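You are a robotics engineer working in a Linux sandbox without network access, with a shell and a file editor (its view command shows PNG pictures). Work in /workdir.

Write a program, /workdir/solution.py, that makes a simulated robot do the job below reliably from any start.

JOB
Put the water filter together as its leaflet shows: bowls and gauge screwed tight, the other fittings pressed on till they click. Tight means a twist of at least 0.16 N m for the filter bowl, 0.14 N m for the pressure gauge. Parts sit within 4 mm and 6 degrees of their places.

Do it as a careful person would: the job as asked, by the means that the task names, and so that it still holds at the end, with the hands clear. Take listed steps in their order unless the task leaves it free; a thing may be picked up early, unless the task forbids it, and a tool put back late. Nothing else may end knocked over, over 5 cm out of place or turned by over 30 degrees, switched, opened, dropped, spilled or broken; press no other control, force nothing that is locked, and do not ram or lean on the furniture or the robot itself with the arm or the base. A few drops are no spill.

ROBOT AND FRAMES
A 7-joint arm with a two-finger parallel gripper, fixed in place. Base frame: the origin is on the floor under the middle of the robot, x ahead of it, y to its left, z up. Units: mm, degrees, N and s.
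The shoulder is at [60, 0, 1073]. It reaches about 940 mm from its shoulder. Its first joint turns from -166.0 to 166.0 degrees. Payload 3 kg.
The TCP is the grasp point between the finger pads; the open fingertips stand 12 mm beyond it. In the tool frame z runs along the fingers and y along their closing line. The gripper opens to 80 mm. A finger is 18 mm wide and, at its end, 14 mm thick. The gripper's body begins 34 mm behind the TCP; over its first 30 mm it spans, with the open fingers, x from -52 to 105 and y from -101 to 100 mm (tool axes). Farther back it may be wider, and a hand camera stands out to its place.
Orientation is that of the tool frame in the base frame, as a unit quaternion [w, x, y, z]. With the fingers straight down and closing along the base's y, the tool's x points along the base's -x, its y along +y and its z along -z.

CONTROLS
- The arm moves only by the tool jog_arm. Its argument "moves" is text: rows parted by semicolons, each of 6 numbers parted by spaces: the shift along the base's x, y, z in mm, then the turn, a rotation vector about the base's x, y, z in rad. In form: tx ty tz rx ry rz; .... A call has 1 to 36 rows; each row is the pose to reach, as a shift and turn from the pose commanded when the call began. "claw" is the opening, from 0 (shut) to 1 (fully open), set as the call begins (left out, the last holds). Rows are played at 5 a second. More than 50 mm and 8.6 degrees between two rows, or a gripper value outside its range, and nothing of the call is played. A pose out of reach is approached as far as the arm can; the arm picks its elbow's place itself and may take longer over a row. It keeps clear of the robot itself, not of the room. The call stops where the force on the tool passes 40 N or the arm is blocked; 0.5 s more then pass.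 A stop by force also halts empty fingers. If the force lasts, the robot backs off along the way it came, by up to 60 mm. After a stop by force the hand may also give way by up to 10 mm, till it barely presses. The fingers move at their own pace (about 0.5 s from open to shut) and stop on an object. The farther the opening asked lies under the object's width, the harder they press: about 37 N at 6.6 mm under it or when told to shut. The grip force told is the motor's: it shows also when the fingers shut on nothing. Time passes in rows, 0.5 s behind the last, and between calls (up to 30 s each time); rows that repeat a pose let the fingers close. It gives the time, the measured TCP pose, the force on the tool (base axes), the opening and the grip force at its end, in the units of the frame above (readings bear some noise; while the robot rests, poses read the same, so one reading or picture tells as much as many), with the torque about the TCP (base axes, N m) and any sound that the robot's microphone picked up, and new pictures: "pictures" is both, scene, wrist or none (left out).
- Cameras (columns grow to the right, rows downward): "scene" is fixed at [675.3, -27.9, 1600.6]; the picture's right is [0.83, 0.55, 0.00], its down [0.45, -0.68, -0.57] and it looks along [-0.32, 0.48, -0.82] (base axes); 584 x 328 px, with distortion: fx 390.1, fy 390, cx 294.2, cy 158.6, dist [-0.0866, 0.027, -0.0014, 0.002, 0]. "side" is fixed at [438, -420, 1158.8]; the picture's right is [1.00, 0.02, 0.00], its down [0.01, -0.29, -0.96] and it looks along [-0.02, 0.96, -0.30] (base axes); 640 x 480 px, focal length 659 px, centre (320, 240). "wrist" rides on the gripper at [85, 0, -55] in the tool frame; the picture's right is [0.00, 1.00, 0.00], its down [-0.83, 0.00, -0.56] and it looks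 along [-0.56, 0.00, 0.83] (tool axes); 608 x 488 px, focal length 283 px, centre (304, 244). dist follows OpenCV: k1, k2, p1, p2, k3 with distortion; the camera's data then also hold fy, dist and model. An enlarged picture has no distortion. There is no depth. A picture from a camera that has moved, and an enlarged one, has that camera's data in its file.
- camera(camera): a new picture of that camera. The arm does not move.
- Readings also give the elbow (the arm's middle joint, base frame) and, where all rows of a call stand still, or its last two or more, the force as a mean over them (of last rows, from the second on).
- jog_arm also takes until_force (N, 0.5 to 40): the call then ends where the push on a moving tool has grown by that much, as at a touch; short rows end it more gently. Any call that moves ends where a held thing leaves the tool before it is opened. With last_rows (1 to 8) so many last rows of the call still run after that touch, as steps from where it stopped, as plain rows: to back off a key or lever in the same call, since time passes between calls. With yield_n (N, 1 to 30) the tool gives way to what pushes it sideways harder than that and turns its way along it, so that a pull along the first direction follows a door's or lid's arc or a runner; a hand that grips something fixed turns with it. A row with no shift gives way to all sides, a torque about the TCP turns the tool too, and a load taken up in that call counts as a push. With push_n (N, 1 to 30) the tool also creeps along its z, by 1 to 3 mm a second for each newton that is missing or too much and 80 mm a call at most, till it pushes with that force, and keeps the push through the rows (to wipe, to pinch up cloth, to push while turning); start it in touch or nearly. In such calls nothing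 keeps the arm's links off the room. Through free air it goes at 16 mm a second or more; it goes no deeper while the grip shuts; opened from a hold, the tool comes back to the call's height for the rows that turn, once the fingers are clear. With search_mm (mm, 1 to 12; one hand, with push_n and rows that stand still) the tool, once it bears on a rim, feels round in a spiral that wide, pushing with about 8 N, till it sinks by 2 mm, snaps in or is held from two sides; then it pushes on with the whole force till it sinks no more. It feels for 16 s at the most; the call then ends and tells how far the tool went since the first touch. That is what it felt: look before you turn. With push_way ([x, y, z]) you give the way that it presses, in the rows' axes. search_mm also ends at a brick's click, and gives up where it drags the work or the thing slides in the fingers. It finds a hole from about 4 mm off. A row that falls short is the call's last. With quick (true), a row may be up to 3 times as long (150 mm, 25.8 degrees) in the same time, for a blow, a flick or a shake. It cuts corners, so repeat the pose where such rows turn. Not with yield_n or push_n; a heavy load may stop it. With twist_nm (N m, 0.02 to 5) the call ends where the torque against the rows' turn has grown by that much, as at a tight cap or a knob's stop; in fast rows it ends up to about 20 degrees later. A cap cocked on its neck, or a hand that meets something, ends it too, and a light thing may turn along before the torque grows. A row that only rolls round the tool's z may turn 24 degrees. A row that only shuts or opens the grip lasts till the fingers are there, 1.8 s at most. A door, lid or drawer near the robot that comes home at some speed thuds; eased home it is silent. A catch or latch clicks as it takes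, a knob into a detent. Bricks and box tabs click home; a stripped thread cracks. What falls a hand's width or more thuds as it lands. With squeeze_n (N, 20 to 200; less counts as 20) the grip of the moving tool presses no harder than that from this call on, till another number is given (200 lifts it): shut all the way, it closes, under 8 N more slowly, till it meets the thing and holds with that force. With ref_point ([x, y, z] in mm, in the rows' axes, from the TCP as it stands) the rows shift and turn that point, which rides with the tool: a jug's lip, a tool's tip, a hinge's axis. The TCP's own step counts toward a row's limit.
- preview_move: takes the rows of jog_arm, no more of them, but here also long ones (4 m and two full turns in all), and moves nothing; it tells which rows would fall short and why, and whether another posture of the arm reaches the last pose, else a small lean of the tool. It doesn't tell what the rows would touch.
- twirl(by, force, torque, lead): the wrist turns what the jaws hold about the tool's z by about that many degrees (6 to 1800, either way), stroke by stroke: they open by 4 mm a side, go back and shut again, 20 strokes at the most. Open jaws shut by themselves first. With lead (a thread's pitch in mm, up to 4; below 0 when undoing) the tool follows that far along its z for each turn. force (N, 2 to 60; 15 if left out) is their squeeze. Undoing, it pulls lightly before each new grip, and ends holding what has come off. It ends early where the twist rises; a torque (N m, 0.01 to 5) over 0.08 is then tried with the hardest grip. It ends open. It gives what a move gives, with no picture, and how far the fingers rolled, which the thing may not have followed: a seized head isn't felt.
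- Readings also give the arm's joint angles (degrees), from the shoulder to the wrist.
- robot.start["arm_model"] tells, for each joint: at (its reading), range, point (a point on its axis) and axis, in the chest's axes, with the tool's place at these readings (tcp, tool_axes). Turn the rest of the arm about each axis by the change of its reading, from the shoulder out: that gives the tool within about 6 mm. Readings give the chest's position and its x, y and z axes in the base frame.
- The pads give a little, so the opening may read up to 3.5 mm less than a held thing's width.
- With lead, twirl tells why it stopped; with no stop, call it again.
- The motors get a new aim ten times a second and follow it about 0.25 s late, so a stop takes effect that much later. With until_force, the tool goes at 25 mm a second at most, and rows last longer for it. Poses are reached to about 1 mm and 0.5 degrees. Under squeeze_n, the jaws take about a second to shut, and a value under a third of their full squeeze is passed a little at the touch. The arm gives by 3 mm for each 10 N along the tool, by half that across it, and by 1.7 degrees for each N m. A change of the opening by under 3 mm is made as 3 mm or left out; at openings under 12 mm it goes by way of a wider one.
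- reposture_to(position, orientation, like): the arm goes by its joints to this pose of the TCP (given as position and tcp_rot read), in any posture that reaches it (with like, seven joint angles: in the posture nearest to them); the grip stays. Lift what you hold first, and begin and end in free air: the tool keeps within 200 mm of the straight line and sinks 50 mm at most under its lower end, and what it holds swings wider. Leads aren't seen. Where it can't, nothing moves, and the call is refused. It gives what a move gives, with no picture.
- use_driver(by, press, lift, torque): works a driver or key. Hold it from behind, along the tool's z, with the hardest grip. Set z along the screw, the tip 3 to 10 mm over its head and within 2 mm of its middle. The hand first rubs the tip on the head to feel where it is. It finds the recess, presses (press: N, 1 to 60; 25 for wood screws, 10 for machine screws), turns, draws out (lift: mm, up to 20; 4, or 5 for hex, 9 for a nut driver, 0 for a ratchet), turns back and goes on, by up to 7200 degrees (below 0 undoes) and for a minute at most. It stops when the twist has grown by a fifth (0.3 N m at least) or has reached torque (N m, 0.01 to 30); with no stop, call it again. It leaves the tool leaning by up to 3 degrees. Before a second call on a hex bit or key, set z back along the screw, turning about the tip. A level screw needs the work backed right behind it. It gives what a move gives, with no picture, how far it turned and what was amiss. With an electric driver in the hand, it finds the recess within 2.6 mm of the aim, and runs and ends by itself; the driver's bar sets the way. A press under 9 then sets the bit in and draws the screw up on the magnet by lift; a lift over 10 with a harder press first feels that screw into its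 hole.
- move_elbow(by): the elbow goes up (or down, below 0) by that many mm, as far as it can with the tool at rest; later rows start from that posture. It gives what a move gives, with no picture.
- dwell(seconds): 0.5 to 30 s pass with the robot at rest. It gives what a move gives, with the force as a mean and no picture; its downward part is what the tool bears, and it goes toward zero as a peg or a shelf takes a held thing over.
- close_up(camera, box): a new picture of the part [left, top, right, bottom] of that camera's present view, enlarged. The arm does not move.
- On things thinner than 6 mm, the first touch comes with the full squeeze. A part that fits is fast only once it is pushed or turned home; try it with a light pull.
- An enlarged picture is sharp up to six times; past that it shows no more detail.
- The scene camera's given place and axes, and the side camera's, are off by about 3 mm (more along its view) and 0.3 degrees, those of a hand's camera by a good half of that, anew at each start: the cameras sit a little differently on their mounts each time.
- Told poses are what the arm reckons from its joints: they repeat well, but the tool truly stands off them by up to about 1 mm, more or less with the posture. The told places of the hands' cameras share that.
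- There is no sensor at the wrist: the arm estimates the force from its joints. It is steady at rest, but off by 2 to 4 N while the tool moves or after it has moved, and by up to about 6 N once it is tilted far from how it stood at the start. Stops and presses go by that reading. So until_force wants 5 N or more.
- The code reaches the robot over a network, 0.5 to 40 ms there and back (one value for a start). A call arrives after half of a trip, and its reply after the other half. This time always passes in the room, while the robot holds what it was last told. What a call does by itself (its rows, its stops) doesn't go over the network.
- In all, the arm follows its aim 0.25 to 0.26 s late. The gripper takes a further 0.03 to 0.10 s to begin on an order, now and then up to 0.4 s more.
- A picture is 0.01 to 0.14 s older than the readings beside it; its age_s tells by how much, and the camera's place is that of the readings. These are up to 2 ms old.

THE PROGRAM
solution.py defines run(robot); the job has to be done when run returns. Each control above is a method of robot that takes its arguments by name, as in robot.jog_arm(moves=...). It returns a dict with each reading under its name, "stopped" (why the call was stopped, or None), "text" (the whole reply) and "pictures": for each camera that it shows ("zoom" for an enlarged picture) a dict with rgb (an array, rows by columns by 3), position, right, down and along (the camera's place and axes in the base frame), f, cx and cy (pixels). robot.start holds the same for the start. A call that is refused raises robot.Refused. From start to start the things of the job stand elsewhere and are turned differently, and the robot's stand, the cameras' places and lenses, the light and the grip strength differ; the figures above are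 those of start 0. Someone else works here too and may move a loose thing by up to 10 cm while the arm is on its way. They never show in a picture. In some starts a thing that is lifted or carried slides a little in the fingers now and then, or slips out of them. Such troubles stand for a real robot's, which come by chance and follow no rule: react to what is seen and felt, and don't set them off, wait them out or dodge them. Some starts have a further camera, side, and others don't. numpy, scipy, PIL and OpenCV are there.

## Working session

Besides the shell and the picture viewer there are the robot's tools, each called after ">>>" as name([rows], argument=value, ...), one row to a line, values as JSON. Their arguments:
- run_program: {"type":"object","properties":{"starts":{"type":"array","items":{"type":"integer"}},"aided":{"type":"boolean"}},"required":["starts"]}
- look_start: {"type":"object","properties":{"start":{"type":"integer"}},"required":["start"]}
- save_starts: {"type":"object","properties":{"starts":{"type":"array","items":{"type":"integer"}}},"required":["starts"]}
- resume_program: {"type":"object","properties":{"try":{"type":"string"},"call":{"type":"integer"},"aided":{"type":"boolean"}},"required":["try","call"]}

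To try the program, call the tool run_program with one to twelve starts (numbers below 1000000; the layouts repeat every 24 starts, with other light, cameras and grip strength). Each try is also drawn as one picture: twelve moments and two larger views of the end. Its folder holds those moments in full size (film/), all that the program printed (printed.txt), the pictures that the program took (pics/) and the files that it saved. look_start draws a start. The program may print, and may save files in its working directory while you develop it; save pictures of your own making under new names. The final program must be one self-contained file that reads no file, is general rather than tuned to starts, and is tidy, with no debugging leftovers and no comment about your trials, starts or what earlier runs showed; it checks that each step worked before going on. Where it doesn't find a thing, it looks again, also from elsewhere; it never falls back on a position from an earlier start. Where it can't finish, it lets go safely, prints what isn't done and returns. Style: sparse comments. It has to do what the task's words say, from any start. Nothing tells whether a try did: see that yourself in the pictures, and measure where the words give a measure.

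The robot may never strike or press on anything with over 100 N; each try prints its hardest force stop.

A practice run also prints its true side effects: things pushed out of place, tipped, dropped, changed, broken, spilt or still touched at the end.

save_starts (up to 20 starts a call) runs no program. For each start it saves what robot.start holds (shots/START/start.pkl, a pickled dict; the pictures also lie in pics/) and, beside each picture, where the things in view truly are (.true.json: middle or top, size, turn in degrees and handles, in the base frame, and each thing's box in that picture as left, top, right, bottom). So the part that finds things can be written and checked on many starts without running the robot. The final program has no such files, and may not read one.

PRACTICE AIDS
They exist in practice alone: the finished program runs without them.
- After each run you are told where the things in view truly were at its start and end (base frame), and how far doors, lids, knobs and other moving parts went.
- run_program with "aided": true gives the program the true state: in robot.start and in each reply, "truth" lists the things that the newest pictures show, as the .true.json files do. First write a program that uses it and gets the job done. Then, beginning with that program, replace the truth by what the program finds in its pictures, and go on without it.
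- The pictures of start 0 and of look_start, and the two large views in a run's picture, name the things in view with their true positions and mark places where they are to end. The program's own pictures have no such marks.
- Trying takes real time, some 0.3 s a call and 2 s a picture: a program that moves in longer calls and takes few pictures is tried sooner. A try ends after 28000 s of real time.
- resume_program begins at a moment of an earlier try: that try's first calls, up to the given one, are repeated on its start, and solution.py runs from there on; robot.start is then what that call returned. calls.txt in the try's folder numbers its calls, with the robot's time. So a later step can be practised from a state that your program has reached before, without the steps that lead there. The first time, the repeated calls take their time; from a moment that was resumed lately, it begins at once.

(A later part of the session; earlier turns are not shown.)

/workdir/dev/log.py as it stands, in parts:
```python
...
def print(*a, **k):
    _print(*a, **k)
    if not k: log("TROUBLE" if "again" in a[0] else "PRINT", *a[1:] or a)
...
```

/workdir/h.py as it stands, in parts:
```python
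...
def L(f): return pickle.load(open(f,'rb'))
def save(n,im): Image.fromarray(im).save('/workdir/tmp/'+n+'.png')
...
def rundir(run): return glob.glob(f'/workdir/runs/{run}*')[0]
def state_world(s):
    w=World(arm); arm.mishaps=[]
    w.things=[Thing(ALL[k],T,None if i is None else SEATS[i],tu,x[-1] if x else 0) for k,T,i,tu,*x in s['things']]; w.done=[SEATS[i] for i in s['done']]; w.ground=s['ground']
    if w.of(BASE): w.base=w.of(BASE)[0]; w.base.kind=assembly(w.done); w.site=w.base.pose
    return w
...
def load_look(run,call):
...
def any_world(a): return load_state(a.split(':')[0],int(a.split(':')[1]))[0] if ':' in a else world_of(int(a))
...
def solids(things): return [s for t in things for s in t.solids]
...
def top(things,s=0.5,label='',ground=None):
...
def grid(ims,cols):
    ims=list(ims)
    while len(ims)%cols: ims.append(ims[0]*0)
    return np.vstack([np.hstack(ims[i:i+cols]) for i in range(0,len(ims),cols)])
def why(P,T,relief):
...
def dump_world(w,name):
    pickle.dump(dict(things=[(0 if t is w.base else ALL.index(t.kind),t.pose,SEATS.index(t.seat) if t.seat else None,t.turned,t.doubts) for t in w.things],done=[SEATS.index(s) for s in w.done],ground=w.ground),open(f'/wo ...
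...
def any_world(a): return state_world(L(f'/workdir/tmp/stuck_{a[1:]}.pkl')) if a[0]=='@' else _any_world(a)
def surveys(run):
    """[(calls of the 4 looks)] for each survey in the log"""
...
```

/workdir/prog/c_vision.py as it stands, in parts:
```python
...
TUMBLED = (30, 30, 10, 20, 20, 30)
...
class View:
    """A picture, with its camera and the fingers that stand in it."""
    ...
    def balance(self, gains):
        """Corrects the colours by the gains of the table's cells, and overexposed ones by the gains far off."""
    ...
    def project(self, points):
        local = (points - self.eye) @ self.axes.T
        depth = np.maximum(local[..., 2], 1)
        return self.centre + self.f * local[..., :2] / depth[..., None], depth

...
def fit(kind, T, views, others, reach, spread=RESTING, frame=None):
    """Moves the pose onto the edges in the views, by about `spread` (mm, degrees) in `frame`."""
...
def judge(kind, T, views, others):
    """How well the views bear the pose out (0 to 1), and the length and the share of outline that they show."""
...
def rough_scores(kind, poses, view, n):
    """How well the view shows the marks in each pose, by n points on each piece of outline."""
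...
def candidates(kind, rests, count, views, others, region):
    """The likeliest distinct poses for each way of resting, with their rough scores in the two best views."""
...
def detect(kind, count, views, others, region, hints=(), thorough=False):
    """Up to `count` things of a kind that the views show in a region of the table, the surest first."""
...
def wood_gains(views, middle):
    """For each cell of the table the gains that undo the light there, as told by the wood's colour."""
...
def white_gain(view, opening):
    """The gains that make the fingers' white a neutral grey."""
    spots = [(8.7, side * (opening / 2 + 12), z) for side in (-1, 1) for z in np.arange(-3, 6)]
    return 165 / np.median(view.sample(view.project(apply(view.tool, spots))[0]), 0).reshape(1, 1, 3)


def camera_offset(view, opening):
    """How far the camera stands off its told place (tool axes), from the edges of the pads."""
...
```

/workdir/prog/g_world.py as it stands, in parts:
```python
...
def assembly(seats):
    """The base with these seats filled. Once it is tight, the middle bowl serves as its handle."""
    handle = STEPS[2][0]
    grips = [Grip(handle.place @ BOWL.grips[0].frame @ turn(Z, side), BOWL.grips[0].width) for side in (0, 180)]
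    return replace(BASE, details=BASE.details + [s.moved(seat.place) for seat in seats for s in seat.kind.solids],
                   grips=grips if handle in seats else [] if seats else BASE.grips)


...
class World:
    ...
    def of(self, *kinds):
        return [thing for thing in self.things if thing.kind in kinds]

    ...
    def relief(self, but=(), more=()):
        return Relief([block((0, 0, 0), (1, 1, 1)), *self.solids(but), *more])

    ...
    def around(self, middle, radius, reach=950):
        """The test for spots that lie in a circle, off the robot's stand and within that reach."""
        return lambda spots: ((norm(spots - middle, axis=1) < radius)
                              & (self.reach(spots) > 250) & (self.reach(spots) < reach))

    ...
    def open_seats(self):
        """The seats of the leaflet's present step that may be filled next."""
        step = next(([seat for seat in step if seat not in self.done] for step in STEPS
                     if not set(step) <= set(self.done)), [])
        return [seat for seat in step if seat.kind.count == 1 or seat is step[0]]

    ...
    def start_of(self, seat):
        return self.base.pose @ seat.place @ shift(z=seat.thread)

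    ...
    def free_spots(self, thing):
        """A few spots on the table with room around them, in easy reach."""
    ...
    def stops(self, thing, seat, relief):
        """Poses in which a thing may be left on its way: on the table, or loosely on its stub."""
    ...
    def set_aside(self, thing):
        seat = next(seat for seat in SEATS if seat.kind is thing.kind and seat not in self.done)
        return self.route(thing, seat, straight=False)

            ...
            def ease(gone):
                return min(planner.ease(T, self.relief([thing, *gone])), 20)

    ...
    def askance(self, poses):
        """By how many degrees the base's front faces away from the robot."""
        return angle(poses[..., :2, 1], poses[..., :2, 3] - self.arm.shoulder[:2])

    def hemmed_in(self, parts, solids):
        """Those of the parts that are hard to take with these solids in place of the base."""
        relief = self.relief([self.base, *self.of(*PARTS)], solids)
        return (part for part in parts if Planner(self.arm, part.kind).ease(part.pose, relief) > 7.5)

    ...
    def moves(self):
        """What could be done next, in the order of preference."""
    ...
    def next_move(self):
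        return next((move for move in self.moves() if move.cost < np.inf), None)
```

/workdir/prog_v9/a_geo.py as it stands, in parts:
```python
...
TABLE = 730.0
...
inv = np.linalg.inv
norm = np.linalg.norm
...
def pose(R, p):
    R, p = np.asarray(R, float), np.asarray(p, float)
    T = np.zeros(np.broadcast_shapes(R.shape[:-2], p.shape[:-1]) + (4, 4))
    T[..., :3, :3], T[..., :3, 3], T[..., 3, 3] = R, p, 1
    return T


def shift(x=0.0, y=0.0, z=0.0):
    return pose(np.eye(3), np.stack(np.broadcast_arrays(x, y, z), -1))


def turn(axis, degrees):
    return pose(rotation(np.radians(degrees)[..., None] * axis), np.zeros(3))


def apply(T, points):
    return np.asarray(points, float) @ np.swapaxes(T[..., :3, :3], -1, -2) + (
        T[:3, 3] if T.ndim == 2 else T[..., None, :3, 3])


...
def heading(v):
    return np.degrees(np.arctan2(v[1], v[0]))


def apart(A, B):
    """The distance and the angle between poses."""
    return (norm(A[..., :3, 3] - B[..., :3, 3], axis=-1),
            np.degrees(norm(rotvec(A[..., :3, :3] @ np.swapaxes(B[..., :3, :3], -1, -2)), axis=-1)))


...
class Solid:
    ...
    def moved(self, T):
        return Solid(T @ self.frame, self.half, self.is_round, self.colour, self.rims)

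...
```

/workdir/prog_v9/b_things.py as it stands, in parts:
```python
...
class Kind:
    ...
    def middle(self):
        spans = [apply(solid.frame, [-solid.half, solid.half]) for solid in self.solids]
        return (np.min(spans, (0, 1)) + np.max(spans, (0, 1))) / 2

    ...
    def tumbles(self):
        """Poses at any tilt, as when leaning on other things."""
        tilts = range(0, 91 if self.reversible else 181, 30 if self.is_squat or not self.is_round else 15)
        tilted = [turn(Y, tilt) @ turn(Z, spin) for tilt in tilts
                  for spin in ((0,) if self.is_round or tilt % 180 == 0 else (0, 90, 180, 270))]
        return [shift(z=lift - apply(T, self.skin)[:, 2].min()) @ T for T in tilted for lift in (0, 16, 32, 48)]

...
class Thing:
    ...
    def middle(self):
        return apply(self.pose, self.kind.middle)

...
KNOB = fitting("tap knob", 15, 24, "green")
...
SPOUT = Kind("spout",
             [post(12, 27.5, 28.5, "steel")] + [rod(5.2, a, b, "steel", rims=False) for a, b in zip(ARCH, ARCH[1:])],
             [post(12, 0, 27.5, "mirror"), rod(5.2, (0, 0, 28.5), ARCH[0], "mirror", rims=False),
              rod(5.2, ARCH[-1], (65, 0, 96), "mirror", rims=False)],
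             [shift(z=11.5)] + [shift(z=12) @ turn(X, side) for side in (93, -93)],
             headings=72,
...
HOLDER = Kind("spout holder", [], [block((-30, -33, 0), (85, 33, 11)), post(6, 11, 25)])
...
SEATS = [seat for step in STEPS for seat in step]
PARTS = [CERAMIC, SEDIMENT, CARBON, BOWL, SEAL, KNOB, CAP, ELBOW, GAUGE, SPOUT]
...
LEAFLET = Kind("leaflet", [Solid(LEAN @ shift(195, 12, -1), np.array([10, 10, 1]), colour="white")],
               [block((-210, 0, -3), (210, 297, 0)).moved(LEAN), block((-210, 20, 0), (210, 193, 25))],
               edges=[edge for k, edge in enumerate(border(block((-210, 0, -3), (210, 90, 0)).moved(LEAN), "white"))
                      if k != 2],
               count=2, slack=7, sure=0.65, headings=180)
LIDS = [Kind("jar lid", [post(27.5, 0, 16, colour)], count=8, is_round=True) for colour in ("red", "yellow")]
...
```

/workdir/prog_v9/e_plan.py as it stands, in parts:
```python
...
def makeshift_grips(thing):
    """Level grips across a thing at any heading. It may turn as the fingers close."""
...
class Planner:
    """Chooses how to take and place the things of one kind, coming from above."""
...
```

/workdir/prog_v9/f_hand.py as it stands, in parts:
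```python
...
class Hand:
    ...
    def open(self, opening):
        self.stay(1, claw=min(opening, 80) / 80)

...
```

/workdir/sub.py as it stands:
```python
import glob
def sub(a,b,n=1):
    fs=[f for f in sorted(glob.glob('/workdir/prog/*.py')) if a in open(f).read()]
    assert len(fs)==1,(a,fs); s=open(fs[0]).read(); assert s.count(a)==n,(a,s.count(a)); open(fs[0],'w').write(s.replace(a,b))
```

View /workdir/runs/078_start303/film.png

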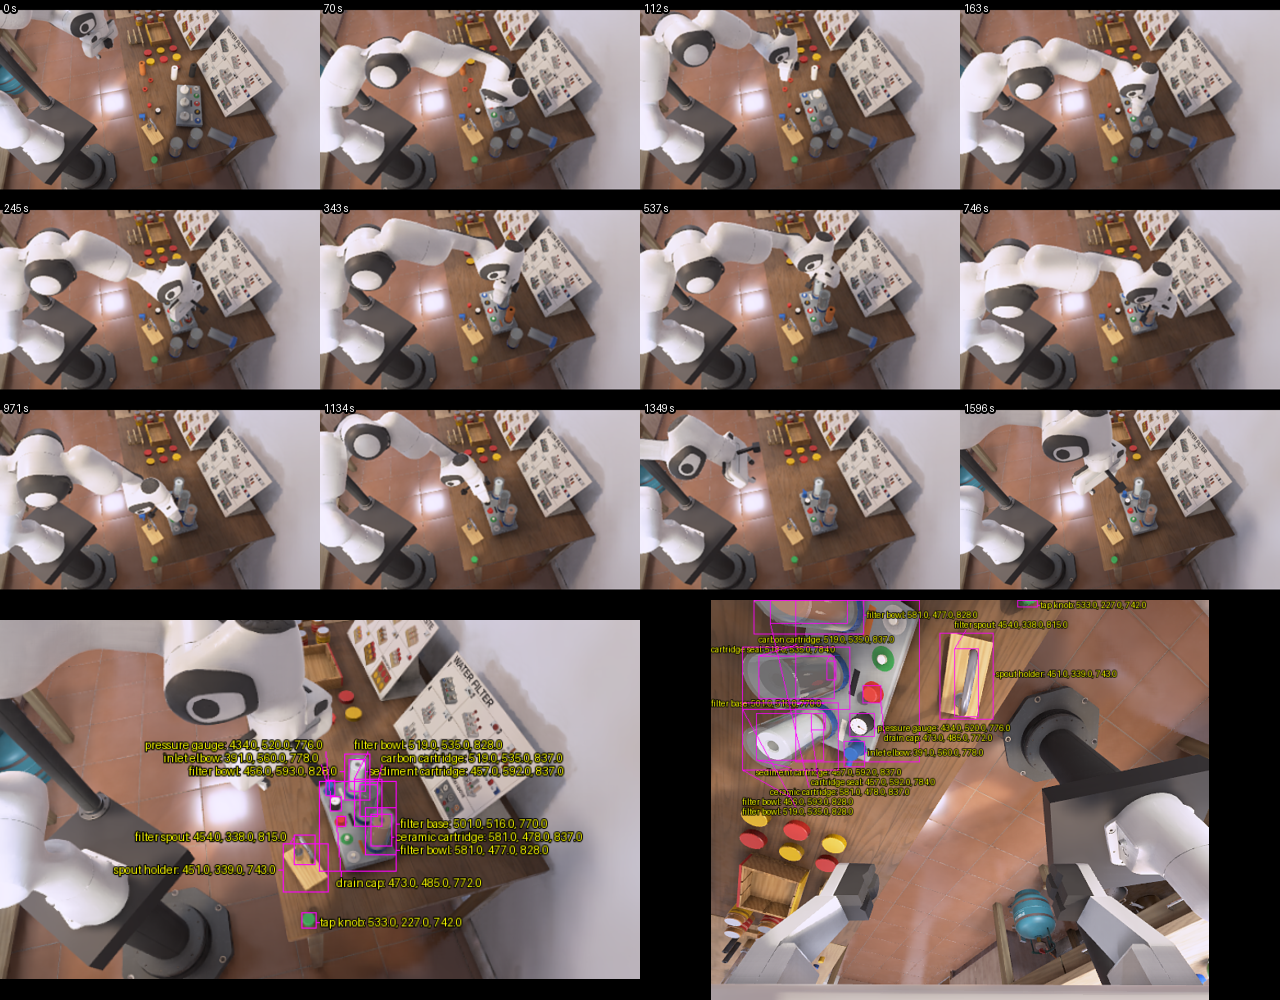

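View /workdir/runs/078_start307/film.png

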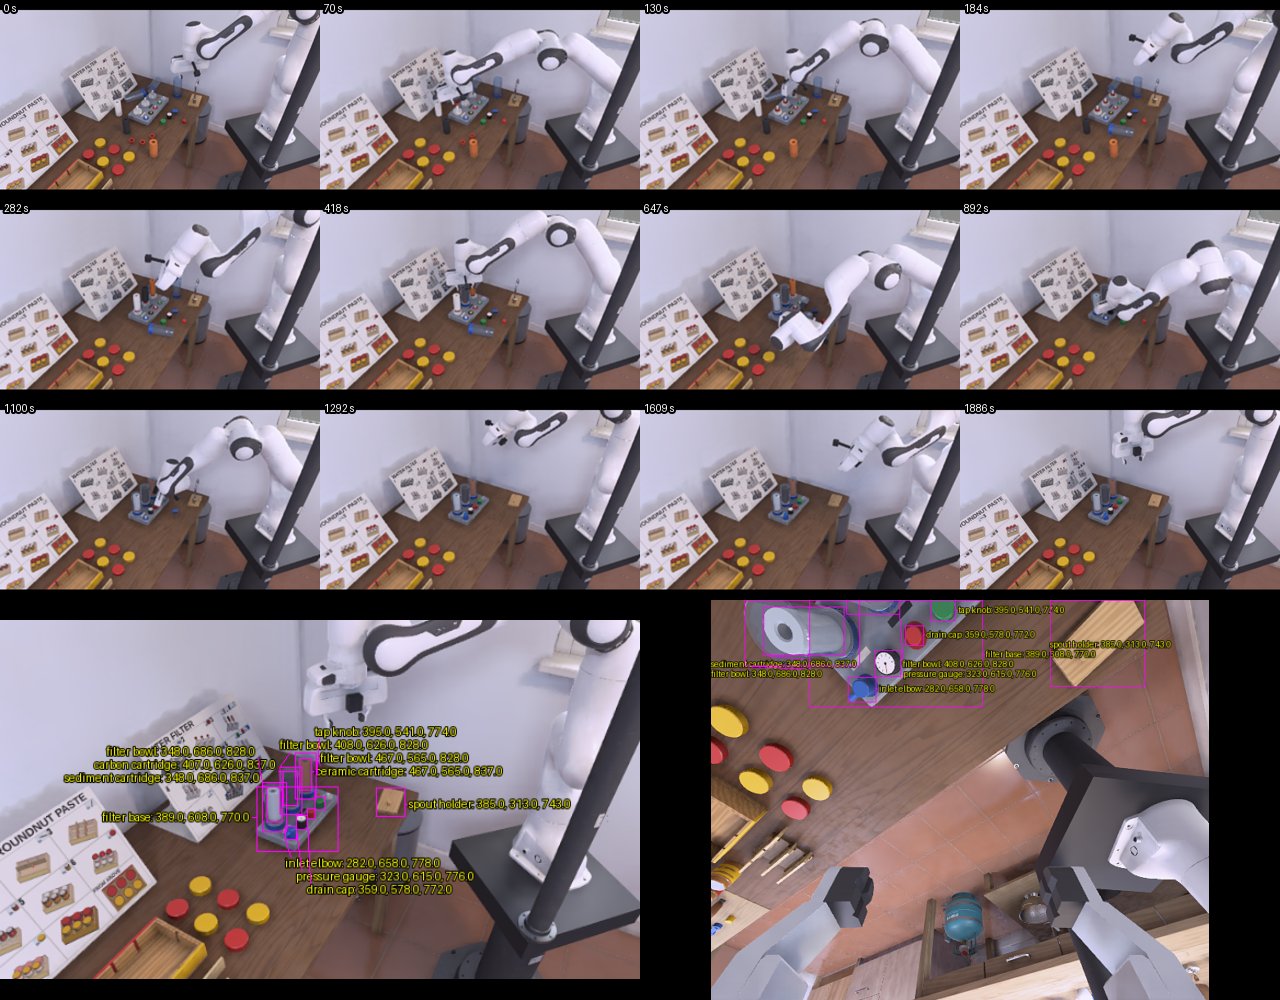

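```bash
cd /workdir; cat h.py; ls runs/078_start303/pics | tail -8; ls runs/078_start303/pics | head -12; cat runs/078_start303/pics/$(ls runs/078_start303/pics | grep json | tail -1); ls -d runs/*start{15,39,63,87,111,135,159,183} 2>/dev/null | tail -5; ls -l --time-style=full-iso runs/078_start3*/printed.txt | awk '{print $7,$9}'
```

```text
# common offline harness: exec(open('/workdir/h.py').read())
import sys,time,pickle,glob,json,os,re
exec(''.join(open(f).read()+'\n' for f in sorted(glob.glob('/workdir/prog/*.py'))))
from PIL import Image
np.set_printoptions(precision=1,suppress=True,linewidth=160)
def L(f): return pickle.load(open(f,'rb'))
def save(n,im): Image.fromarray(im).save('/workdir/tmp/'+n+'.png')
ALL=[BASE,LEAFLET,HOLDER,*LIDS,*PARTS]
arm=Arm(L('/workdir/shots/0/start.pkl'))
def kind_of(n,c): return [k for k in ALL if k.name==n and (n!='jar lid' or k.marks[0].colour==c)][0]
def mkview(d):
    v=View.__new__(View); v.__dict__.update(d); v.u8=d['rgb']; v.rgb=np.float32(d['rgb']); v.size=np.array(v.rgb.shape[1::-1])
    v.fingers=[Solid(v.tool@s.frame,s.half+1.5) for s in fingers(d.get('opening',80))+[PALM]]; return v
def draw(v,things,s=2):
    im=cv2.resize(np.uint8(np.clip(v.rgb,0,255)),None,fx=s,fy=s,interpolation=cv2.INTER_CUBIC)
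    for t in things:
        if not (t.kind.marks or t.kind.edges): continue
        oth=[x for o in things if o is not t for x in o.solids]+v.fingers
        P=seen_outline(t.kind,t.pose,v,oth)[0]
        for u in v.project(P)[0]: cv2.circle(im,(int((u[0]+.5)*s),int((u[1]+.5)*s)),1 if s>1.5 else 0,(0,255,0),-1)
    return im
def rundir(run): return glob.glob(f'/workdir/runs/{run}*')[0]
def state_world(s):
    w=World(arm); arm.mishaps=[]
    w.things=[Thing(ALL[k],T,None if i is None else SEATS[i],tu,x[-1] if x else 0) for k,T,i,tu,*x in s['things']]; w.done=[SEATS[i] for i in s['done']]; w.ground=s['ground']
    if w.of(BASE): w.base=w.of(BASE)[0]; w.base.kind=assembly(w.done); w.site=w.base.pose
    return w
def old(run,s):
    if int(run[:3])<=22:
        sw=lambda i:{10:11,11:10}.get(i,i)
        s['things']=[(k,T,sw(i),tu) for k,T,i,tu in s['things']]; s['done']=[sw(i) for i in s['done']]
        if s['held']: s['held']=(s['held'][0],sw(s['held'][1]),*s['held'][2:])
    return s
def load_state(run,k): s=old(run,L(rundir(run)+'/states.pkl')[k]); return state_world(s),s
def load_look(run,call):
    d=L(rundir(run)+f'/look{call:04d}.pkl'); s=old(run,d['state']); v=mkview(d['view']); w=state_world(s); held=None
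    ps=[p for p in sorted(glob.glob(rundir(run)+'/pics/*_wrist.png'),key=lambda p:int(os.path.basename(p).split('_')[0])) if '/000_' not in p]; ls=looks(run)
    if 'raw' in d['view']: v.balance(s['gain'])
    elif len(ps)==len(ls):
        rgb=cv2.GaussianBlur(np.float32(Image.open(ps[ls.index(call)]).convert('RGB'))*np.float32(s['gain']),(0,0),0.6)
        assert np.abs(np.clip(rgb,0,255)-v.rgb).mean()<2
        v.rgb=rgb
    if s['held'] and s['held'][0] is not None: held=w.things[s['held'][0]]; held.pose=v.tool@inv(s['held'][6])
    return v,w,held,d
def looks(run): return sorted(int(f[-8:-4]) for f in glob.glob(rundir(run)+'/look*.pkl'))
def world_of(s):
    w=World(arm); arm.mishaps=[]; w.things=[Thing(kind_of(n,c),T) for n,c,T in L(f'/workdir/tmp/worlds/{s}.pkl')]; w.base=w.of(BASE)[0]; w.site=w.base.pose
    w.ground=cv2.convexHull(np.float32([t.pose[:2,3] if t.kind is LEAFLET else t.middle[:2] for t in w.things]))
    return w
def any_world(a): return load_state(a.split(':')[0],int(a.split(':')[1]))[0] if ':' in a else world_of(int(a))
def lean(T): return int(angle(-T[:3,2],Z))
def solids(things): return [s for t in things for s in t.solids]
COL={'red':(255,40,40),'orange':(255,150,0),'green':(0,200,0),'blue':(60,60,255),'black':(0,0,0),'white':(255,255,255),'clear':(150,200,255),'yellow':(255,255,0),None:(120,120,120)}
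def top(things,s=0.5,label='',ground=None):
    e=unit([t for t in things if t.kind is LEAFLET or t.kind.name=='filter base'][0].pose[:2,3]-[60,0]); n=np.array([e[1],-e[0]])
    im=np.full((int(700*s),int(960*s),3),(190,160,130),np.uint8)
    def px(p): p=p[...,:2]-[60,0]; return np.stack([(p@n+480)*s,(1000-p@e)*s],-1)
    for r in (500,600,700,800,900): cv2.circle(im,tuple(int(x) for x in px(np.array([60,0.]))),int(r*s),(160,130,100) if r!=800 else (100,60,40),1)
    for so in sorted(solids(things),key=lambda so:so.surface(30)[:,2].max()):
        cv2.fillConvexPoly(im,cv2.convexHull(px(so.surface(5)).astype(np.int32)),COL.get(so.colour,(200,200,200)))
    if ground is not None: cv2.polylines(im,[px(ground.reshape(-1,2)).astype(np.int32)],True,(255,0,255),1)
    cv2.putText(im,label,(5,20),0,0.7,(0,0,0),2)
    return im
def grid(ims,cols):
    ims=list(ims)
    while len(ims)%cols: ims.append(ims[0]*0)
    return np.vstack([np.hstack(ims[i:i+cols]) for i in range(0,len(ims),cols)])
def why(P,T,relief):
    poses=T@P.kind.symmetries
    tools=(poses[:,None]@P.grasps).reshape(-1,4,4); op=np.tile(P.widths+GAP,len(poses))
    lean, slope = angle(tools[:, :3, 2], -Z), np.abs(90 - angle(tools[:, :3, 1], Z))
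    ok=(lean<92)&(slope<20); tools,op,lean=tools[ok],op[ok],lean[ok]
    if not len(op): return 'no grasp'
    q,ok=arm.postures(tools); n0=len(ok); tools,op,q,lean=tools[ok],op[ok],q[ok],lean[ok]
    if not len(q): return 'no ik'
    own=Relief(Thing(P.kind,poses[0]).solids)
    tips, body = cloud(tools, finger_skin(op)), cloud(tools, HAND_SKIN)
    joints = arm.forward(q)[1]
    links = arm.forearm(q)
    T=dict(tipT=tips[2].min(1)>TABLE+1.5,bodyT=body[2].min(1)>TABLE+4,ownT=own.margins(tips)>0,ownB=own.margins(body)>1,links=relief.rise(links)<0,tips=relief.margins(tips)>0,body=relief.margins(body)>2)
    a=np.ones(len(q),bool); o=f'ik {len(q)}/{n0} lean {lean.min():.0f}-{lean.max():.0f} '
    for k,v in T.items(): a&=v; o+=f'{k} {a.sum()} '
    return o

def dump_world(w,name):
    pickle.dump(dict(things=[(0 if t is w.base else ALL.index(t.kind),t.pose,SEATS.index(t.seat) if t.seat else None,t.turned,t.doubts) for t in w.things],done=[SEATS.index(s) for s in w.done],ground=w.ground),open(f'/workdir/tmp/stuck_{name}.pkl','wb'))
_any_world=any_world
def any_world(a): return state_world(L(f'/workdir/tmp/stuck_{a[1:]}.pkl')) if a[0]=='@' else _any_world(a)
def surveys(run):
    """[(calls of the 4 looks)] for each survey in the log"""
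    out=[]; cur=None
    for l in open(rundir(run)+'/log.txt'):
        if l.startswith('survey'): cur=[]; out.append(cur)
        elif l[0]=='[': cur=None
        elif cur is not None and "'wrist'}" in l and 'box' not in l and "'camera'" not in l: cur.append(int(re.search(r'#(\d+)',l)[1]))
    return [c[-4:] for c in out if len(c)>=4]
757_wrist.json
757_wrist.png
760_wrist.json
760_wrist.png
763_wrist.json
763_wrist.png
766_wrist.json
766_wrist.png
000_scene.json
000_scene.png
000_side.json
000_side.png
000_wrist.json
000_wrist.png
003_zoom.json
003_zoom.png
007_wrist.json
007_wrist.png
010_wrist.json
010_wrist.png
{"position": [451.9, 373.1, 1193.4], "right": [0.4753, -0.8798, -0.0027], "down": [-0.8798, -0.4753, 0.0064], "along": [-0.0069, -0.0007, -1.0], "f": 282.8, "cx": 304.0, "cy": 244.0, "age_s": 0.032}runs/018_start39
runs/028_start63
runs/066_start135
runs/077_start183
03:08:55.474087752 runs/078_start300/printed.txt
03:06:45.942093286 runs/078_start301/printed.txt
03:11:06.514227121 runs/078_start302/printed.txt
03:15:16.052106787 runs/078_start303/printed.txt
03:07:09.666092272 runs/078_start304/printed.txt
03:09:26.406086431 runs/078_start305/printed.txt
03:05:11.522097320 runs/078_start306/printed.txt
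05:03:25.449794260 runs/078_start307/printed.txt
03:11:16.414081731 runs/078_start308/printed.txt
03:08:19.326089296 runs/078_start309/printed.txt
03:12:34.514078395 runs/078_start310/printed.txt
03:22:46.802905695 runs/078_start311/printed.txt
```

```bash
cd /workdir; export OMP_NUM_THREADS=1; cat > t90.py <<'E'
exec(open('/workdir/h.py').read())
S=L(rundir('077_start183')+'/states.pkl'); s=S[1]; w=state_world(s)
for t in w.things: print(t.kind.name,t.middle.round(),round(heading(t.pose[:2,0])))
w.things=[t for t in w.things if t.kind in (LEAFLET,*LIDS) or t is w.base]
w.base.pose=shift(501,516,TABLE)@turn(Z,-43)
w.done=[x for x in SEATS if x.kind not in (KNOB,SPOUT)]; w.base.kind=assembly(w.done); w.site=w.base.pose
k=Thing(KNOB,shift(533,227,TABLE))
sp=shift(454,338,TABLE)@turn(Z,-26)@shift(-29.75,0,11.5)
w.things+=[k,Thing(SPOUT,sp),Thing(HOLDER,sp@inv(SPOUT.rests[0]))]
dump_world(w,'303')
seat=w.open_seats()[0]
P=Planner(arm,KNOB); R=w.relief([k])
print('ease',P.ease(k.pose,R),why(P,k.pose,R)); print('seat',P.ease(w.start_of(seat),R),why(P,w.start_of(seat),R))
t=time.time(); m=w.next_move(); print(m and (m.thing.kind.name,m.goal,m.cost),time.time()-t)
save('top',top(w.things,0.7,'303',w.ground))
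E
timeout 300 python3 t90.py; grep -n "" runs/078_start307/calls.txt | awk '{t=$2; if (t-p>29) print $0, t-p; p=t}' | head -40
```

```text
filter base [536. 581. 770.] 117
leaflet [654. 835. 862.] -43
jar lid [234. 818. 738.] 0
jar lid [110. 815. 738.] 0
jar lid [237. 943. 738.] 0
jar lid [171. 754. 738.] 0
jar lid [298. 881. 738.] 0
jar lid [173. 879. 738.] 0
ceramic cartridge [182. 649. 777.] 0
sediment cartridge [367. 717. 778.] 0
carbon cartridge [452. 793. 778.] 0
filter bowl [763. 491. 758.] -177
filter bowl [650. 398. 796.] 0
filter bowl [595. 314. 796.] 0
seal [347. 803. 736.] 0
seal [264. 549. 736.] 0
seal [256. 624. 736.] 0
tap knob [533. 228. 742.] 0
drain cap [349. 468. 740.] 0
inlet elbow [356. 386. 740.] -53
pressure gauge [410. 459. 744.] 0
spout [451. 338. 814.] -28
spout holder [450. 338. 742.] -28
ease 0.027777777784225247 ik 2586/3600 lean 0-90 tipT 1478 bodyT 758 ownT 758 ownB 758 links 747 tips 747 body 464 
seat inf ik 2226/3600 lean 0-90 tipT 2226 bodyT 1799 ownT 1799 ownB 1799 links 1599 tips 614 body 0 
None 3.2676475048065186
16:16 53.7 s jog_arm 30.9
667:667 1371.8 s jog_arm 31
700:700 1450.9 s jog_arm 31.1
715:715 1497.6 s jog_arm 30.9
741:741 1567.7 s jog_arm 30.9
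794:794 1709.4 s jog_arm 31.1
809:809 1757.6 s jog_arm 30.9
842:842 1832.6 s jog_arm 31.1
857:857 1881.6 s jog_arm 31.1
```

```bash
cd /workdir; export OMP_NUM_THREADS=1; cat > t91.py <<'E'
exec(open('/workdir/h.py').read())
w=any_world('@303'); seat=w.open_seats()[0]; k=w.of(KNOB)[0]; sp=w.of(SPOUT)[0]; h=w.of(HOLDER)[0]
P=Planner(arm,KNOB)
for gone in ([],[sp],[h],[sp,h]):
    R=w.relief([k]+gone); print([g.kind.name for g in gone],P.ease(w.start_of(seat),R),why(P,w.start_of(seat),R))
PS=Planner(arm,SPOUT); R=w.relief([sp]); print('spout ease',PS.ease(sp.pose,R),why(PS,sp.pose,R))
m=w.set_aside(sp); print(m.goal,m.cost,len(w.stops(sp,SEATS[-1],R)), w.free_spots(sp))
print('spout seat',PS.ease(w.start_of(SEATS[-1]),R))
for x in w.moves(): print(x.thing.kind.name,x.goal,x.cost)
E
timeout 300 python3 t91.py; grep "" runs/077_start183/printed.txt; grep -m3 "take filter base\|follow filter base" runs/077_start183/log.txt; python3 - <<'E'
exec(open('/workdir/h.py').read())
for r in ('077_start183','066_start135'):
    S=L(rundir(r)+'/states.pkl'); w=state_world(S[-1]); print(r,w.base.pose[:3,3],heading(w.base.pose[:2,0]))
E
```

```text
[] inf ik 2226/3600 lean 0-90 tipT 2226 bodyT 1799 ownT 1799 ownB 1799 links 1599 tips 614 body 0 
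['spout'] 1.5447122710666035 ik 2226/3600 lean 0-90 tipT 2226 bodyT 1799 ownT 1799 ownB 1799 links 1759 tips 681 body 73 
['spout holder'] inf ik 2226/3600 lean 0-90 tipT 2226 bodyT 1799 ownT 1799 ownB 1799 links 1599 tips 614 body 0 
['spout', 'spout holder'] 1.5447122710666035 ik 2226/3600 lean 0-90 tipT 2226 bodyT 1799 ownT 1799 ownB 1799 links 1759 tips 681 body 73 
spout ease 6.485132233894454e-12 ik 154/200 lean 0-90 tipT 154 bodyT 140 ownT 82 ownB 52 links 52 tips 52 body 52 
seat inf 31 [array([260.1, 618.3], dtype=float32), array([365.1, 453.3], dtype=float32)]
spout seat 0.027777777784225247
tap knob seat inf
spout seat inf
Looking again: stopped in row 17: the held thing left the tool; the commanded pose is now the measured one
Looking again: the inlet elbow doesn't stand right on its stub
Looking again: not to be seen: inlet elbow
The filter is put together.
take filter base at [535.7 581.5 770. ] -> table cost 0.9 lean 22,22 grip 1
  follow filter base True score 0.83 share 0.85 moved [ 0.9 -1.7 -0. ] 0.0 err [-0.3 -1.2 -0. ] tilt 0.0/0 yaw 117.4/117.0
  follow filter base False score 0.03 share 1.00 moved [0. 0. 0.] 0.0 err [57.7  3.5  0. ] tilt 0.0/0 yaw 117.4/-159.0
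077_start183 [435.2 557.8 730. ] -9.000099608144058
066_start135 [454.3 543.  730. ] -31.24839061489872
```

View /workdir/tmp/top.png

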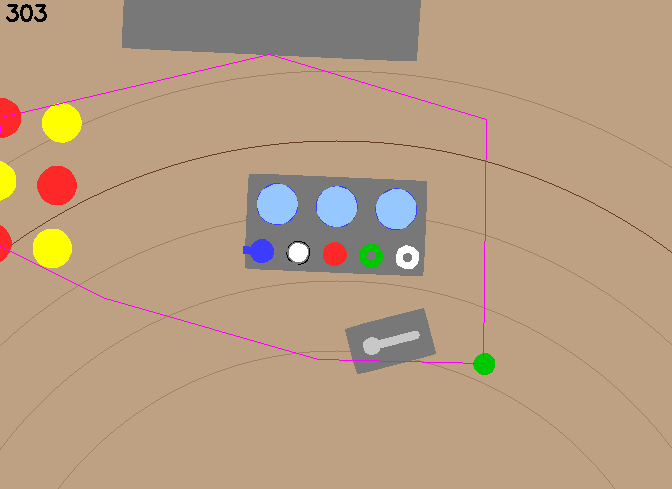

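```bash
cd /workdir; export OMP_NUM_THREADS=1; cat > t92.py <<'E'
exec(open('/workdir/h.py').read())
def seat_costs(w,site):
    out=[]
    for seat in SEATS[9:-1]:
        relief=w.relief([w.base,*w.of(*PARTS[:-1])],Thing(assembly([s for s in SEATS[:-1] if SEATS.index(s)<SEATS.index(seat)]),site).solids)
        out.append(Planner(arm,seat.kind).ease(site@seat.place,relief))
    return np.array(out)
w=any_world('@303'); t=time.time(); print('303',seat_costs(w,w.base.pose),time.time()-t)
for r in sorted(glob.glob('/workdir/runs/07[47]_start*')):
    S=L(r+'/states.pkl'); w=state_world(S[1])
    if not w.base or not w.of(SPOUT): print(r,'no'); continue
    w1=state_world(next(s for s in S if len(s['done'])==9))
    print(r[-8:],int(r[-3:])%24,'start',seat_costs(w,w.base.pose),'ask %.0f'%w.askance(w.base.pose),'later',seat_costs(w1,w1.base.pose),'moved',np.round(apart(w.base.pose,w1.base.pose)),'d',[round(norm(x.middle[:2]-w1.base.pose[:2,3])) for x in w1.of(SPOUT)],flush=True)
E
timeout 400 python3 t92.py > tmp/t92.txt 2>&1 &
cat > t93.py <<'E'
exec(open('/workdir/h.py').read())
fs=sorted(glob.glob('/workdir/runs/078_start307/pics/*_wrist.json'),key=lambda p:int(os.path.basename(p).split('_')[0]))
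for f in fs[-62:]:
    d=json.load(open(f))
    if d['position'][2]<1150: print(os.path.basename(f),d['position'],d['along'])
w=any_world('@303'); w.things=[t for t in w.things if t.kind is not KNOB]; w.done=SEATS[:-1]; w.base.kind=assembly(w.done)
sp=w.of(SPOUT)[0]; sp.pose=shift(640,560,TABLE)@turn(Z,137)@SPOUT.rests[1]
g=makeshift_grips(sp); print(len(g)); kind=replace(SPOUT,grips=g); R=w.relief([sp])
t=time.time(); P=Planner(arm,kind); print(len(P.grasps),time.time()-t); print(P.ease(sp.pose,R),time.time()-t,Planner(arm,SPOUT).ease(sp.pose,R))
E
timeout 200 python3 t93.py; wait; cat tmp/t92.txt
```

```text
632_wrist.json [221.2, 706.6, 829.2] [-0.7828, -0.4449, -0.4351]
655_wrist.json [206.5, 701.9, 833.9] [-0.7898, -0.437, -0.4303]
660_wrist.json [209.4, 585.0, 858.1] [0.64, 0.6354, -0.4323]
663_wrist.json [209.0, 586.0, 813.9] [0.64, 0.6355, -0.4318]
669_wrist.json [209.0, 586.8, 849.5] [0.6484, 0.6311, -0.4256]
678_wrist.json [209.2, 587.2, 873.7] [0.6482, 0.6314, -0.4255]
682_wrist.json [318.5, 257.7, 985.6] [0.3303, 0.4459, -0.8319]
685_wrist.json [437.6, 274.8, 986.3] [-0.4566, 0.3259, -0.8278]
726_wrist.json [488.1, 486.3, 1002.4] [0.1141, 0.4329, -0.8942]
729_wrist.json [433.1, 580.2, 994.8] [0.4339, -0.1111, -0.8941]
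775_wrist.json [492.2, 430.3, 996.9] [-0.4012, 0.3891, -0.8292]
778_wrist.json [490.7, 550.9, 985.5] [-0.3927, -0.4054, -0.8254]
802_wrist.json [275.7, 616.2, 1029.2] [0.4815, -0.4376, -0.7594]
805_wrist.json [282.7, 572.0, 1029.5] [0.4351, 0.4835, -0.7596]
829_wrist.json [259.5, 631.2, 1023.9] [0.6091, -0.5525, -0.569]
833_wrist.json [268.2, 555.1, 1006.9] [0.5519, 0.6086, -0.5701]
872_wrist.json [482.7, 475.6, 991.1] [0.1438, 0.5413, -0.8285]
875_wrist.json [587.1, 535.0, 983.8] [-0.5428, 0.1479, -0.8268]
952
91392 0.18182110786437988
inf 1.1830956935882568 inf
303 [1.  4.8 inf 1.9] 0.5048868656158447
start168 0 start [1.  2.9 1.6 1.9] ask 4 later [1.  2.9 1.7 1.9] moved [4. 0.] d [285]
start169 1 start [1.  4.2 2.1 2.7] ask 11 later [1.  4.5 2.1 2.7] moved [2. 0.] d [265]
start170 2 start [2.7 5.3 1.3 inf] ask 173 later [1.3 4.3 1.9 2. ] moved [ 14. 169.] d [286]
start171 3 start [0.8 2.8 1.6 1.2] ask 14 later [0.8 2.8 1.6 1.3] moved [5. 1.] d [284]
start172 4 start [0.9 4.3 2.  2. ] ask 18 later [0.9 4.2 1.7 2. ] moved [1. 1.] d [269]
start173 5 start [1.4 4.4 2.1 2.1] ask 4 later [1.4 4.4 2.1 2.1] moved [1. 0.] d [268]
start174 6 start [1.7 3.9 2.1 3. ] ask 5 later [1.7 4.  2.1 3. ] moved [0. 0.] d [247]
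start175 7 start [1.  2.9 1.6 1.9] ask 4 later [1.  2.9 1.6 1.9] moved [1. 1.] d [307]
start176 8 start [1.5 4.4 2.  2.2] ask 0 later [1.5 4.5 2.  2.2] moved [2. 0.] d [261]
start177 9 start [1.5 3.5 2.3 2.5] ask 14 later [1.5 3.5 2.3 2.5] moved [1. 0.] d [281]
start178 10 start [0.8 2.9 1.1 2. ] ask 89 later [0.7 2.4 1.1 2.4] moved [4. 0.] d [236]
start179 11 start [0.9 2.9 1.6 1.8] ask 8 later [0.9 2.9 1.7 1.8] moved [5. 1.] d [288]
start180 12 start [1.5 5.  2.6 2.5] ask 7 later [1.5 5.  2.6 2.5] moved [3. 0.] d [187]
start181 13 start [0.8 2.8 1.4 1.5] ask 15 later [0.8 2.8 1.6 1.3] moved [3. 1.] d [289]
start182 14 start [1.2 4.3 2.  2.4] ask 4 later [1.3 4.6 2.  2.8] moved [6. 0.] d [249]
start183 15 start [4.5 inf inf inf] ask 157 later [0.9 3.7 1.3 2.5] moved [104. 126.] d [220]
start184 16 start [0.9 3.  1.7 1.8] ask 13 later [0.8 3.  1.7 1.8] moved [2. 2.] d [297]
start185 17 start [1.4 4.4 2.1 2.1] ask 5 later [1.4 4.4 2.1 2.1] moved [3. 1.] d [261]
start186 18 start [1.  2.9 1.7 1.9] ask 4 later [1.  2.9 1.7 1.9] moved [3. 0.] d [268]
start187 19 start [0.8 2.9 1.4 1.8] ask 17 later [0.8 2.9 1.7 1.5] moved [2. 1.] d [298]
start188 20 start [0.8 2.8 1.6 1.2] ask 12 later [0.8 2.7 2.  1.6] moved [66. 22.] d [203]
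start189 21 start [1.3 4.4 2.1 2. ] ask 6 later [1.4 3.3 2.1 2.3] moved [4. 0.] d [277]
start190 22 start [0.9 2.7 1.5 1.6] ask 3 later [1.1 2.9 1.7 1.9] moved [48.  0.] d [250]
start191 23 start [0.7 2.5 1.4 1.4] ask 38 later [0.7 3.  1.4 1.4] moved [0. 0.] d [361]
```

```bash
cd /workdir; export OMP_NUM_THREADS=1; python3 - <<'E'
from sub import sub
sub('''    def siting(self):
        """Moves toward a site at which the base faces the robot and leaves room to take every part."""
''','''    def cramped(self, site):
        """Whether the hand would lack room at a seat in the front row, with the spout where it stands."""
        gone = [self.base, *(part for part in self.of(*PARTS) if part.kind is not SPOUT)]
        for count, seat in enumerate(SEATS):
            if seat.is_fast and seat.kind.is_squat and seat not in self.done:
                relief = self.relief(gone, Thing(assembly(SEATS[:count]), site).solids)
                if Planner(self.arm, seat.kind).ease(site @ seat.place, relief) > 7.5:
                    return True
        return False

    def siting(self):
        """Moves toward a site at which the base faces the robot and leaves room to take and fit every part."""
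''')
sub('''if not (base.kind.grips and (backward or stuck)):''','''if not (base.kind.grips and (backward or stuck or self.cramped(base.pose))):''')
sub('''            if not any(self.hemmed_in(stuck, [solid.moved(sites[k]) for solid in bulk])):''','''            if not (any(self.hemmed_in(stuck, [solid.moved(sites[k]) for solid in bulk])) or self.cramped(sites[k])):''')
E
cat > t94.py <<'E'
exec(open('/workdir/h.py').read())
def show(n,w):
    t=time.time(); m=w.next_move()
    print(n,m and (m.thing.kind.name,m.goal,round(m.cost,1),m.rest[:2,3].round(),round(heading(m.rest[:2,0]))),'site',w.site[:2,3].round(),round(heading(w.site[:2,0])),'cramped',w.cramped(w.base.pose),w.cramped(w.site),round(time.time()-t),flush=True)
show('303',any_world('@303'))
for r in sorted(glob.glob('/workdir/runs/07[47]_start*')):
    if int(r[-3:])%24 in (2,15,20,22,12,10): show(r[-8:],state_world(L(r+'/states.pkl')[1]))
E
timeout 400 python3 t94.py > tmp/t94.txt 2>&1 &
cat > t95.py <<'E'
exec(open('/workdir/h.py').read())
run='077_start183'; calls=surveys(run)[-1]; ls=[load_look(run,c) for c in calls]; views=[l[0] for l in ls]; w=ls[-1][1]
t=time.time(); f=detect(SPOUT,1,views,w.solids(),w.around(w.base.pose[:2,3],520)); print('plain',f,time.time()-t,flush=True)
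w=any_world('@303'); w.things=[t for t in w.things if t.kind is not KNOB]; w.done=SEATS[:-1]; w.base.kind=assembly(w.done)
sp=w.of(SPOUT)[0]; sp.pose=shift(400,640,TABLE+60)@turn(Z,-43)@SPOUT.rests[1]
g=makeshift_grips(sp); print(len(g)); kind=replace(SPOUT,grips=g); R=w.relief([sp])
t=time.time(); P=Planner(arm,kind); print(P.ease(sp.pose,R),time.time()-t,Planner(arm,SPOUT).ease(sp.pose,R),flush=True)
w=ls[-1][1]; print(len(SPOUT.perches),len(SPOUT.tumbles))
t=time.time(); n=list(candidates(SPOUT,SPOUT.tumbles[::10],2,views,w.solids(),w.around(w.base.pose[:2,3],520))); print('tenth of tumbles',time.time()-t,flush=True)
t=time.time(); T=fit(SPOUT,n[0][0],views,w.solids(),6,TUMBLED); print('fit',time.time()-t)
E
timeout 200 python3 t95.py; wait; cat tmp/t94.txt
```

```text
plain [] 28.591195106506348
952
2.723934434135693 1.6601076126098633 0.7586362713513444
9 88
tenth of tumbles 64.51240658760071
fit 0.21256184577941895
303 ('filter base', 'table', np.float64(0.0), array([421., 536.]), -33) site [421. 536.] -33 cramped True False 5
start170 ('filter base', 'table', np.float64(0.9), array([ 547., -402.]), -131) site [ 547. -402.] -131 cramped True False 3
start178 ('seal', 'seat', np.float64(0.5), array([413., 432.]), 47) site [491. 476.] 47 cramped False False 3
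start180 ('seal', 'seat', np.float64(0.5), array([359., 545.]), -43) site [404. 468.] -43 cramped False False 3
start183 ('filter base', 'table', np.float64(0.9), array([456., 541.]), -33) site [456. 541.] -33 cramped True False 3
start188 ('filter bowl', 'table', np.float64(6.2), array([303., 462.]), 0) site [462. 548.] -65 cramped False False 10
start190 ('filter base', 'table', np.float64(0.9), array([468., 518.]), -40) site [468. 518.] -40 cramped False False 3
```

```bash
cd /workdir; export OMP_NUM_THREADS=1; cat > t96.py <<'E'
exec(open('/workdir/h.py').read())
def pics(run):
    return sorted(glob.glob(f'/workdir/runs/{run}/pics/*.png'),key=lambda p:int(os.path.basename(p).split('_')[0]))[3:]
A=np.array([[0,1,0],[-0.829,0,-0.559],[-0.559,0,0.829]])
def pic(f):
    d=json.load(open(f[:-3]+'json')); d['rgb']=np.array(Image.open(f).convert('RGB'))
    R=np.array([d['right'],d['down'],d['along']]).T@A
    R=Rotation.from_matrix(R).as_matrix()
    return d,pose(R,np.array(d['position'])-R@[85,0,-55])
def first_views(run,n=4):
    fs=pics(run); d,T=pic(fs[0]); v=View(d,T,80,np.zeros(3),np.ones((1,1,3))); g=white_gain(v,80); v.balance(g); off,sc=camera_offset(v,80)
    views=[View(*pic(f),80,off,g) for f in fs[1:1+n]]
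    return views,g,off,sc
if __name__=='__main__':
    views,g,off,sc=first_views('078_start311',12); print(g,off,sc)
    g=g*wood_gains(views[:4],np.array([443,651.]))
    for v in views: v.balance(g)
    true=shift(396,297,TABLE)@turn(Z,-43)@shift(-29.75,0,11.5)
    ims=[]
    for k in range(3):
        vs=views[4*k:4*k+4]
        T=fit(SPOUT,true,vs,[],6); T=fit(SPOUT,T,vs,[],6); print(k,apart(T,true),judge(SPOUT,T,vs,[]),[np.round(judge(SPOUT,T,[v],[]),2) for v in vs],[rough_scores(SPOUT,T[None],v,8).round(2) for v in vs])
        for v in vs:
            u=v.project(apply(T,SPOUT.middle))[0]; im=np.uint8(np.clip(v.rgb,0,255))
            ims.append(cv2.resize(cv2.getRectSubPix(im,(160,160),(float(u[0]),float(u[1]))),None,fx=2,fy=2,interpolation=cv2.INTER_CUBIC))
    save('top',grid(ims[:8],4))
    t=time.time(); vs=views[:4]
    for T,s in candidates(SPOUT,SPOUT.rests[:1],4,vs,[],lambda s: norm(s-[443,651],axis=1)<520): print(T[:3,3],heading(T[:2,0]),s)
    print('true',true[:3,3],time.time()-t)
E
timeout 300 python3 t96.py
```

```text
[[[0.9 1.  0.9]]] [-0.7  0.9  1. ] 0.8365665882873458
0 (np.float64(2.495851241477268), np.float64(3.409847697243697)) (np.float64(0.5778013948427013), np.float64(413.7959510045352), np.float64(0.9589403486008389)) [array([0., 0., 0.]), array([0., 0., 0.]), array([  0.6, 385.7,   0.9]), array([ 0.3, 28.1,  0.1])] [array([0.1]), array([0.2]), array([0.8]), array([0.2])]
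1 (np.float64(2.339052877957326), np.float64(3.2740625710614264)) (np.float64(0.5784644714282362), np.float64(406.57684688754307), np.float64(0.9421011455192272)) [array([0., 0., 0.]), array([0., 0., 0.]), array([  0.6, 385.5,   0.9]), array([ 0.3, 21.1,  0.1])] [array([0.1]), array([0.2]), array([0.7]), array([0.2])]
2 (np.float64(0.3625834862066485), np.float64(0.9562452283026933)) (np.float64(0.6461088513746063), np.float64(396.2637338767684), np.float64(0.9139012450766021)) [array([0.1, 0.8, 0. ]), array([0.1, 0.8, 0. ]), array([  0.7, 375.1,   0.9]), array([ 0.3, 19.7,  0.1])] [array([0.1]), array([0.1]), array([0.8]), array([0.2])]
[337.5 731.3 741.5] 19.999999999999996 0.6034338306888045
[337.6 733.6 741.5] -69.99999999999999 0.5565747890000776
[401.1 571.1 741.5] 19.999999999999996 0.5499927210354005
[374.4 316.5 741.5] -45.00000000000002 0.5496236769409033
true [374.2 317.3 741.5] 6.87787938117981
```

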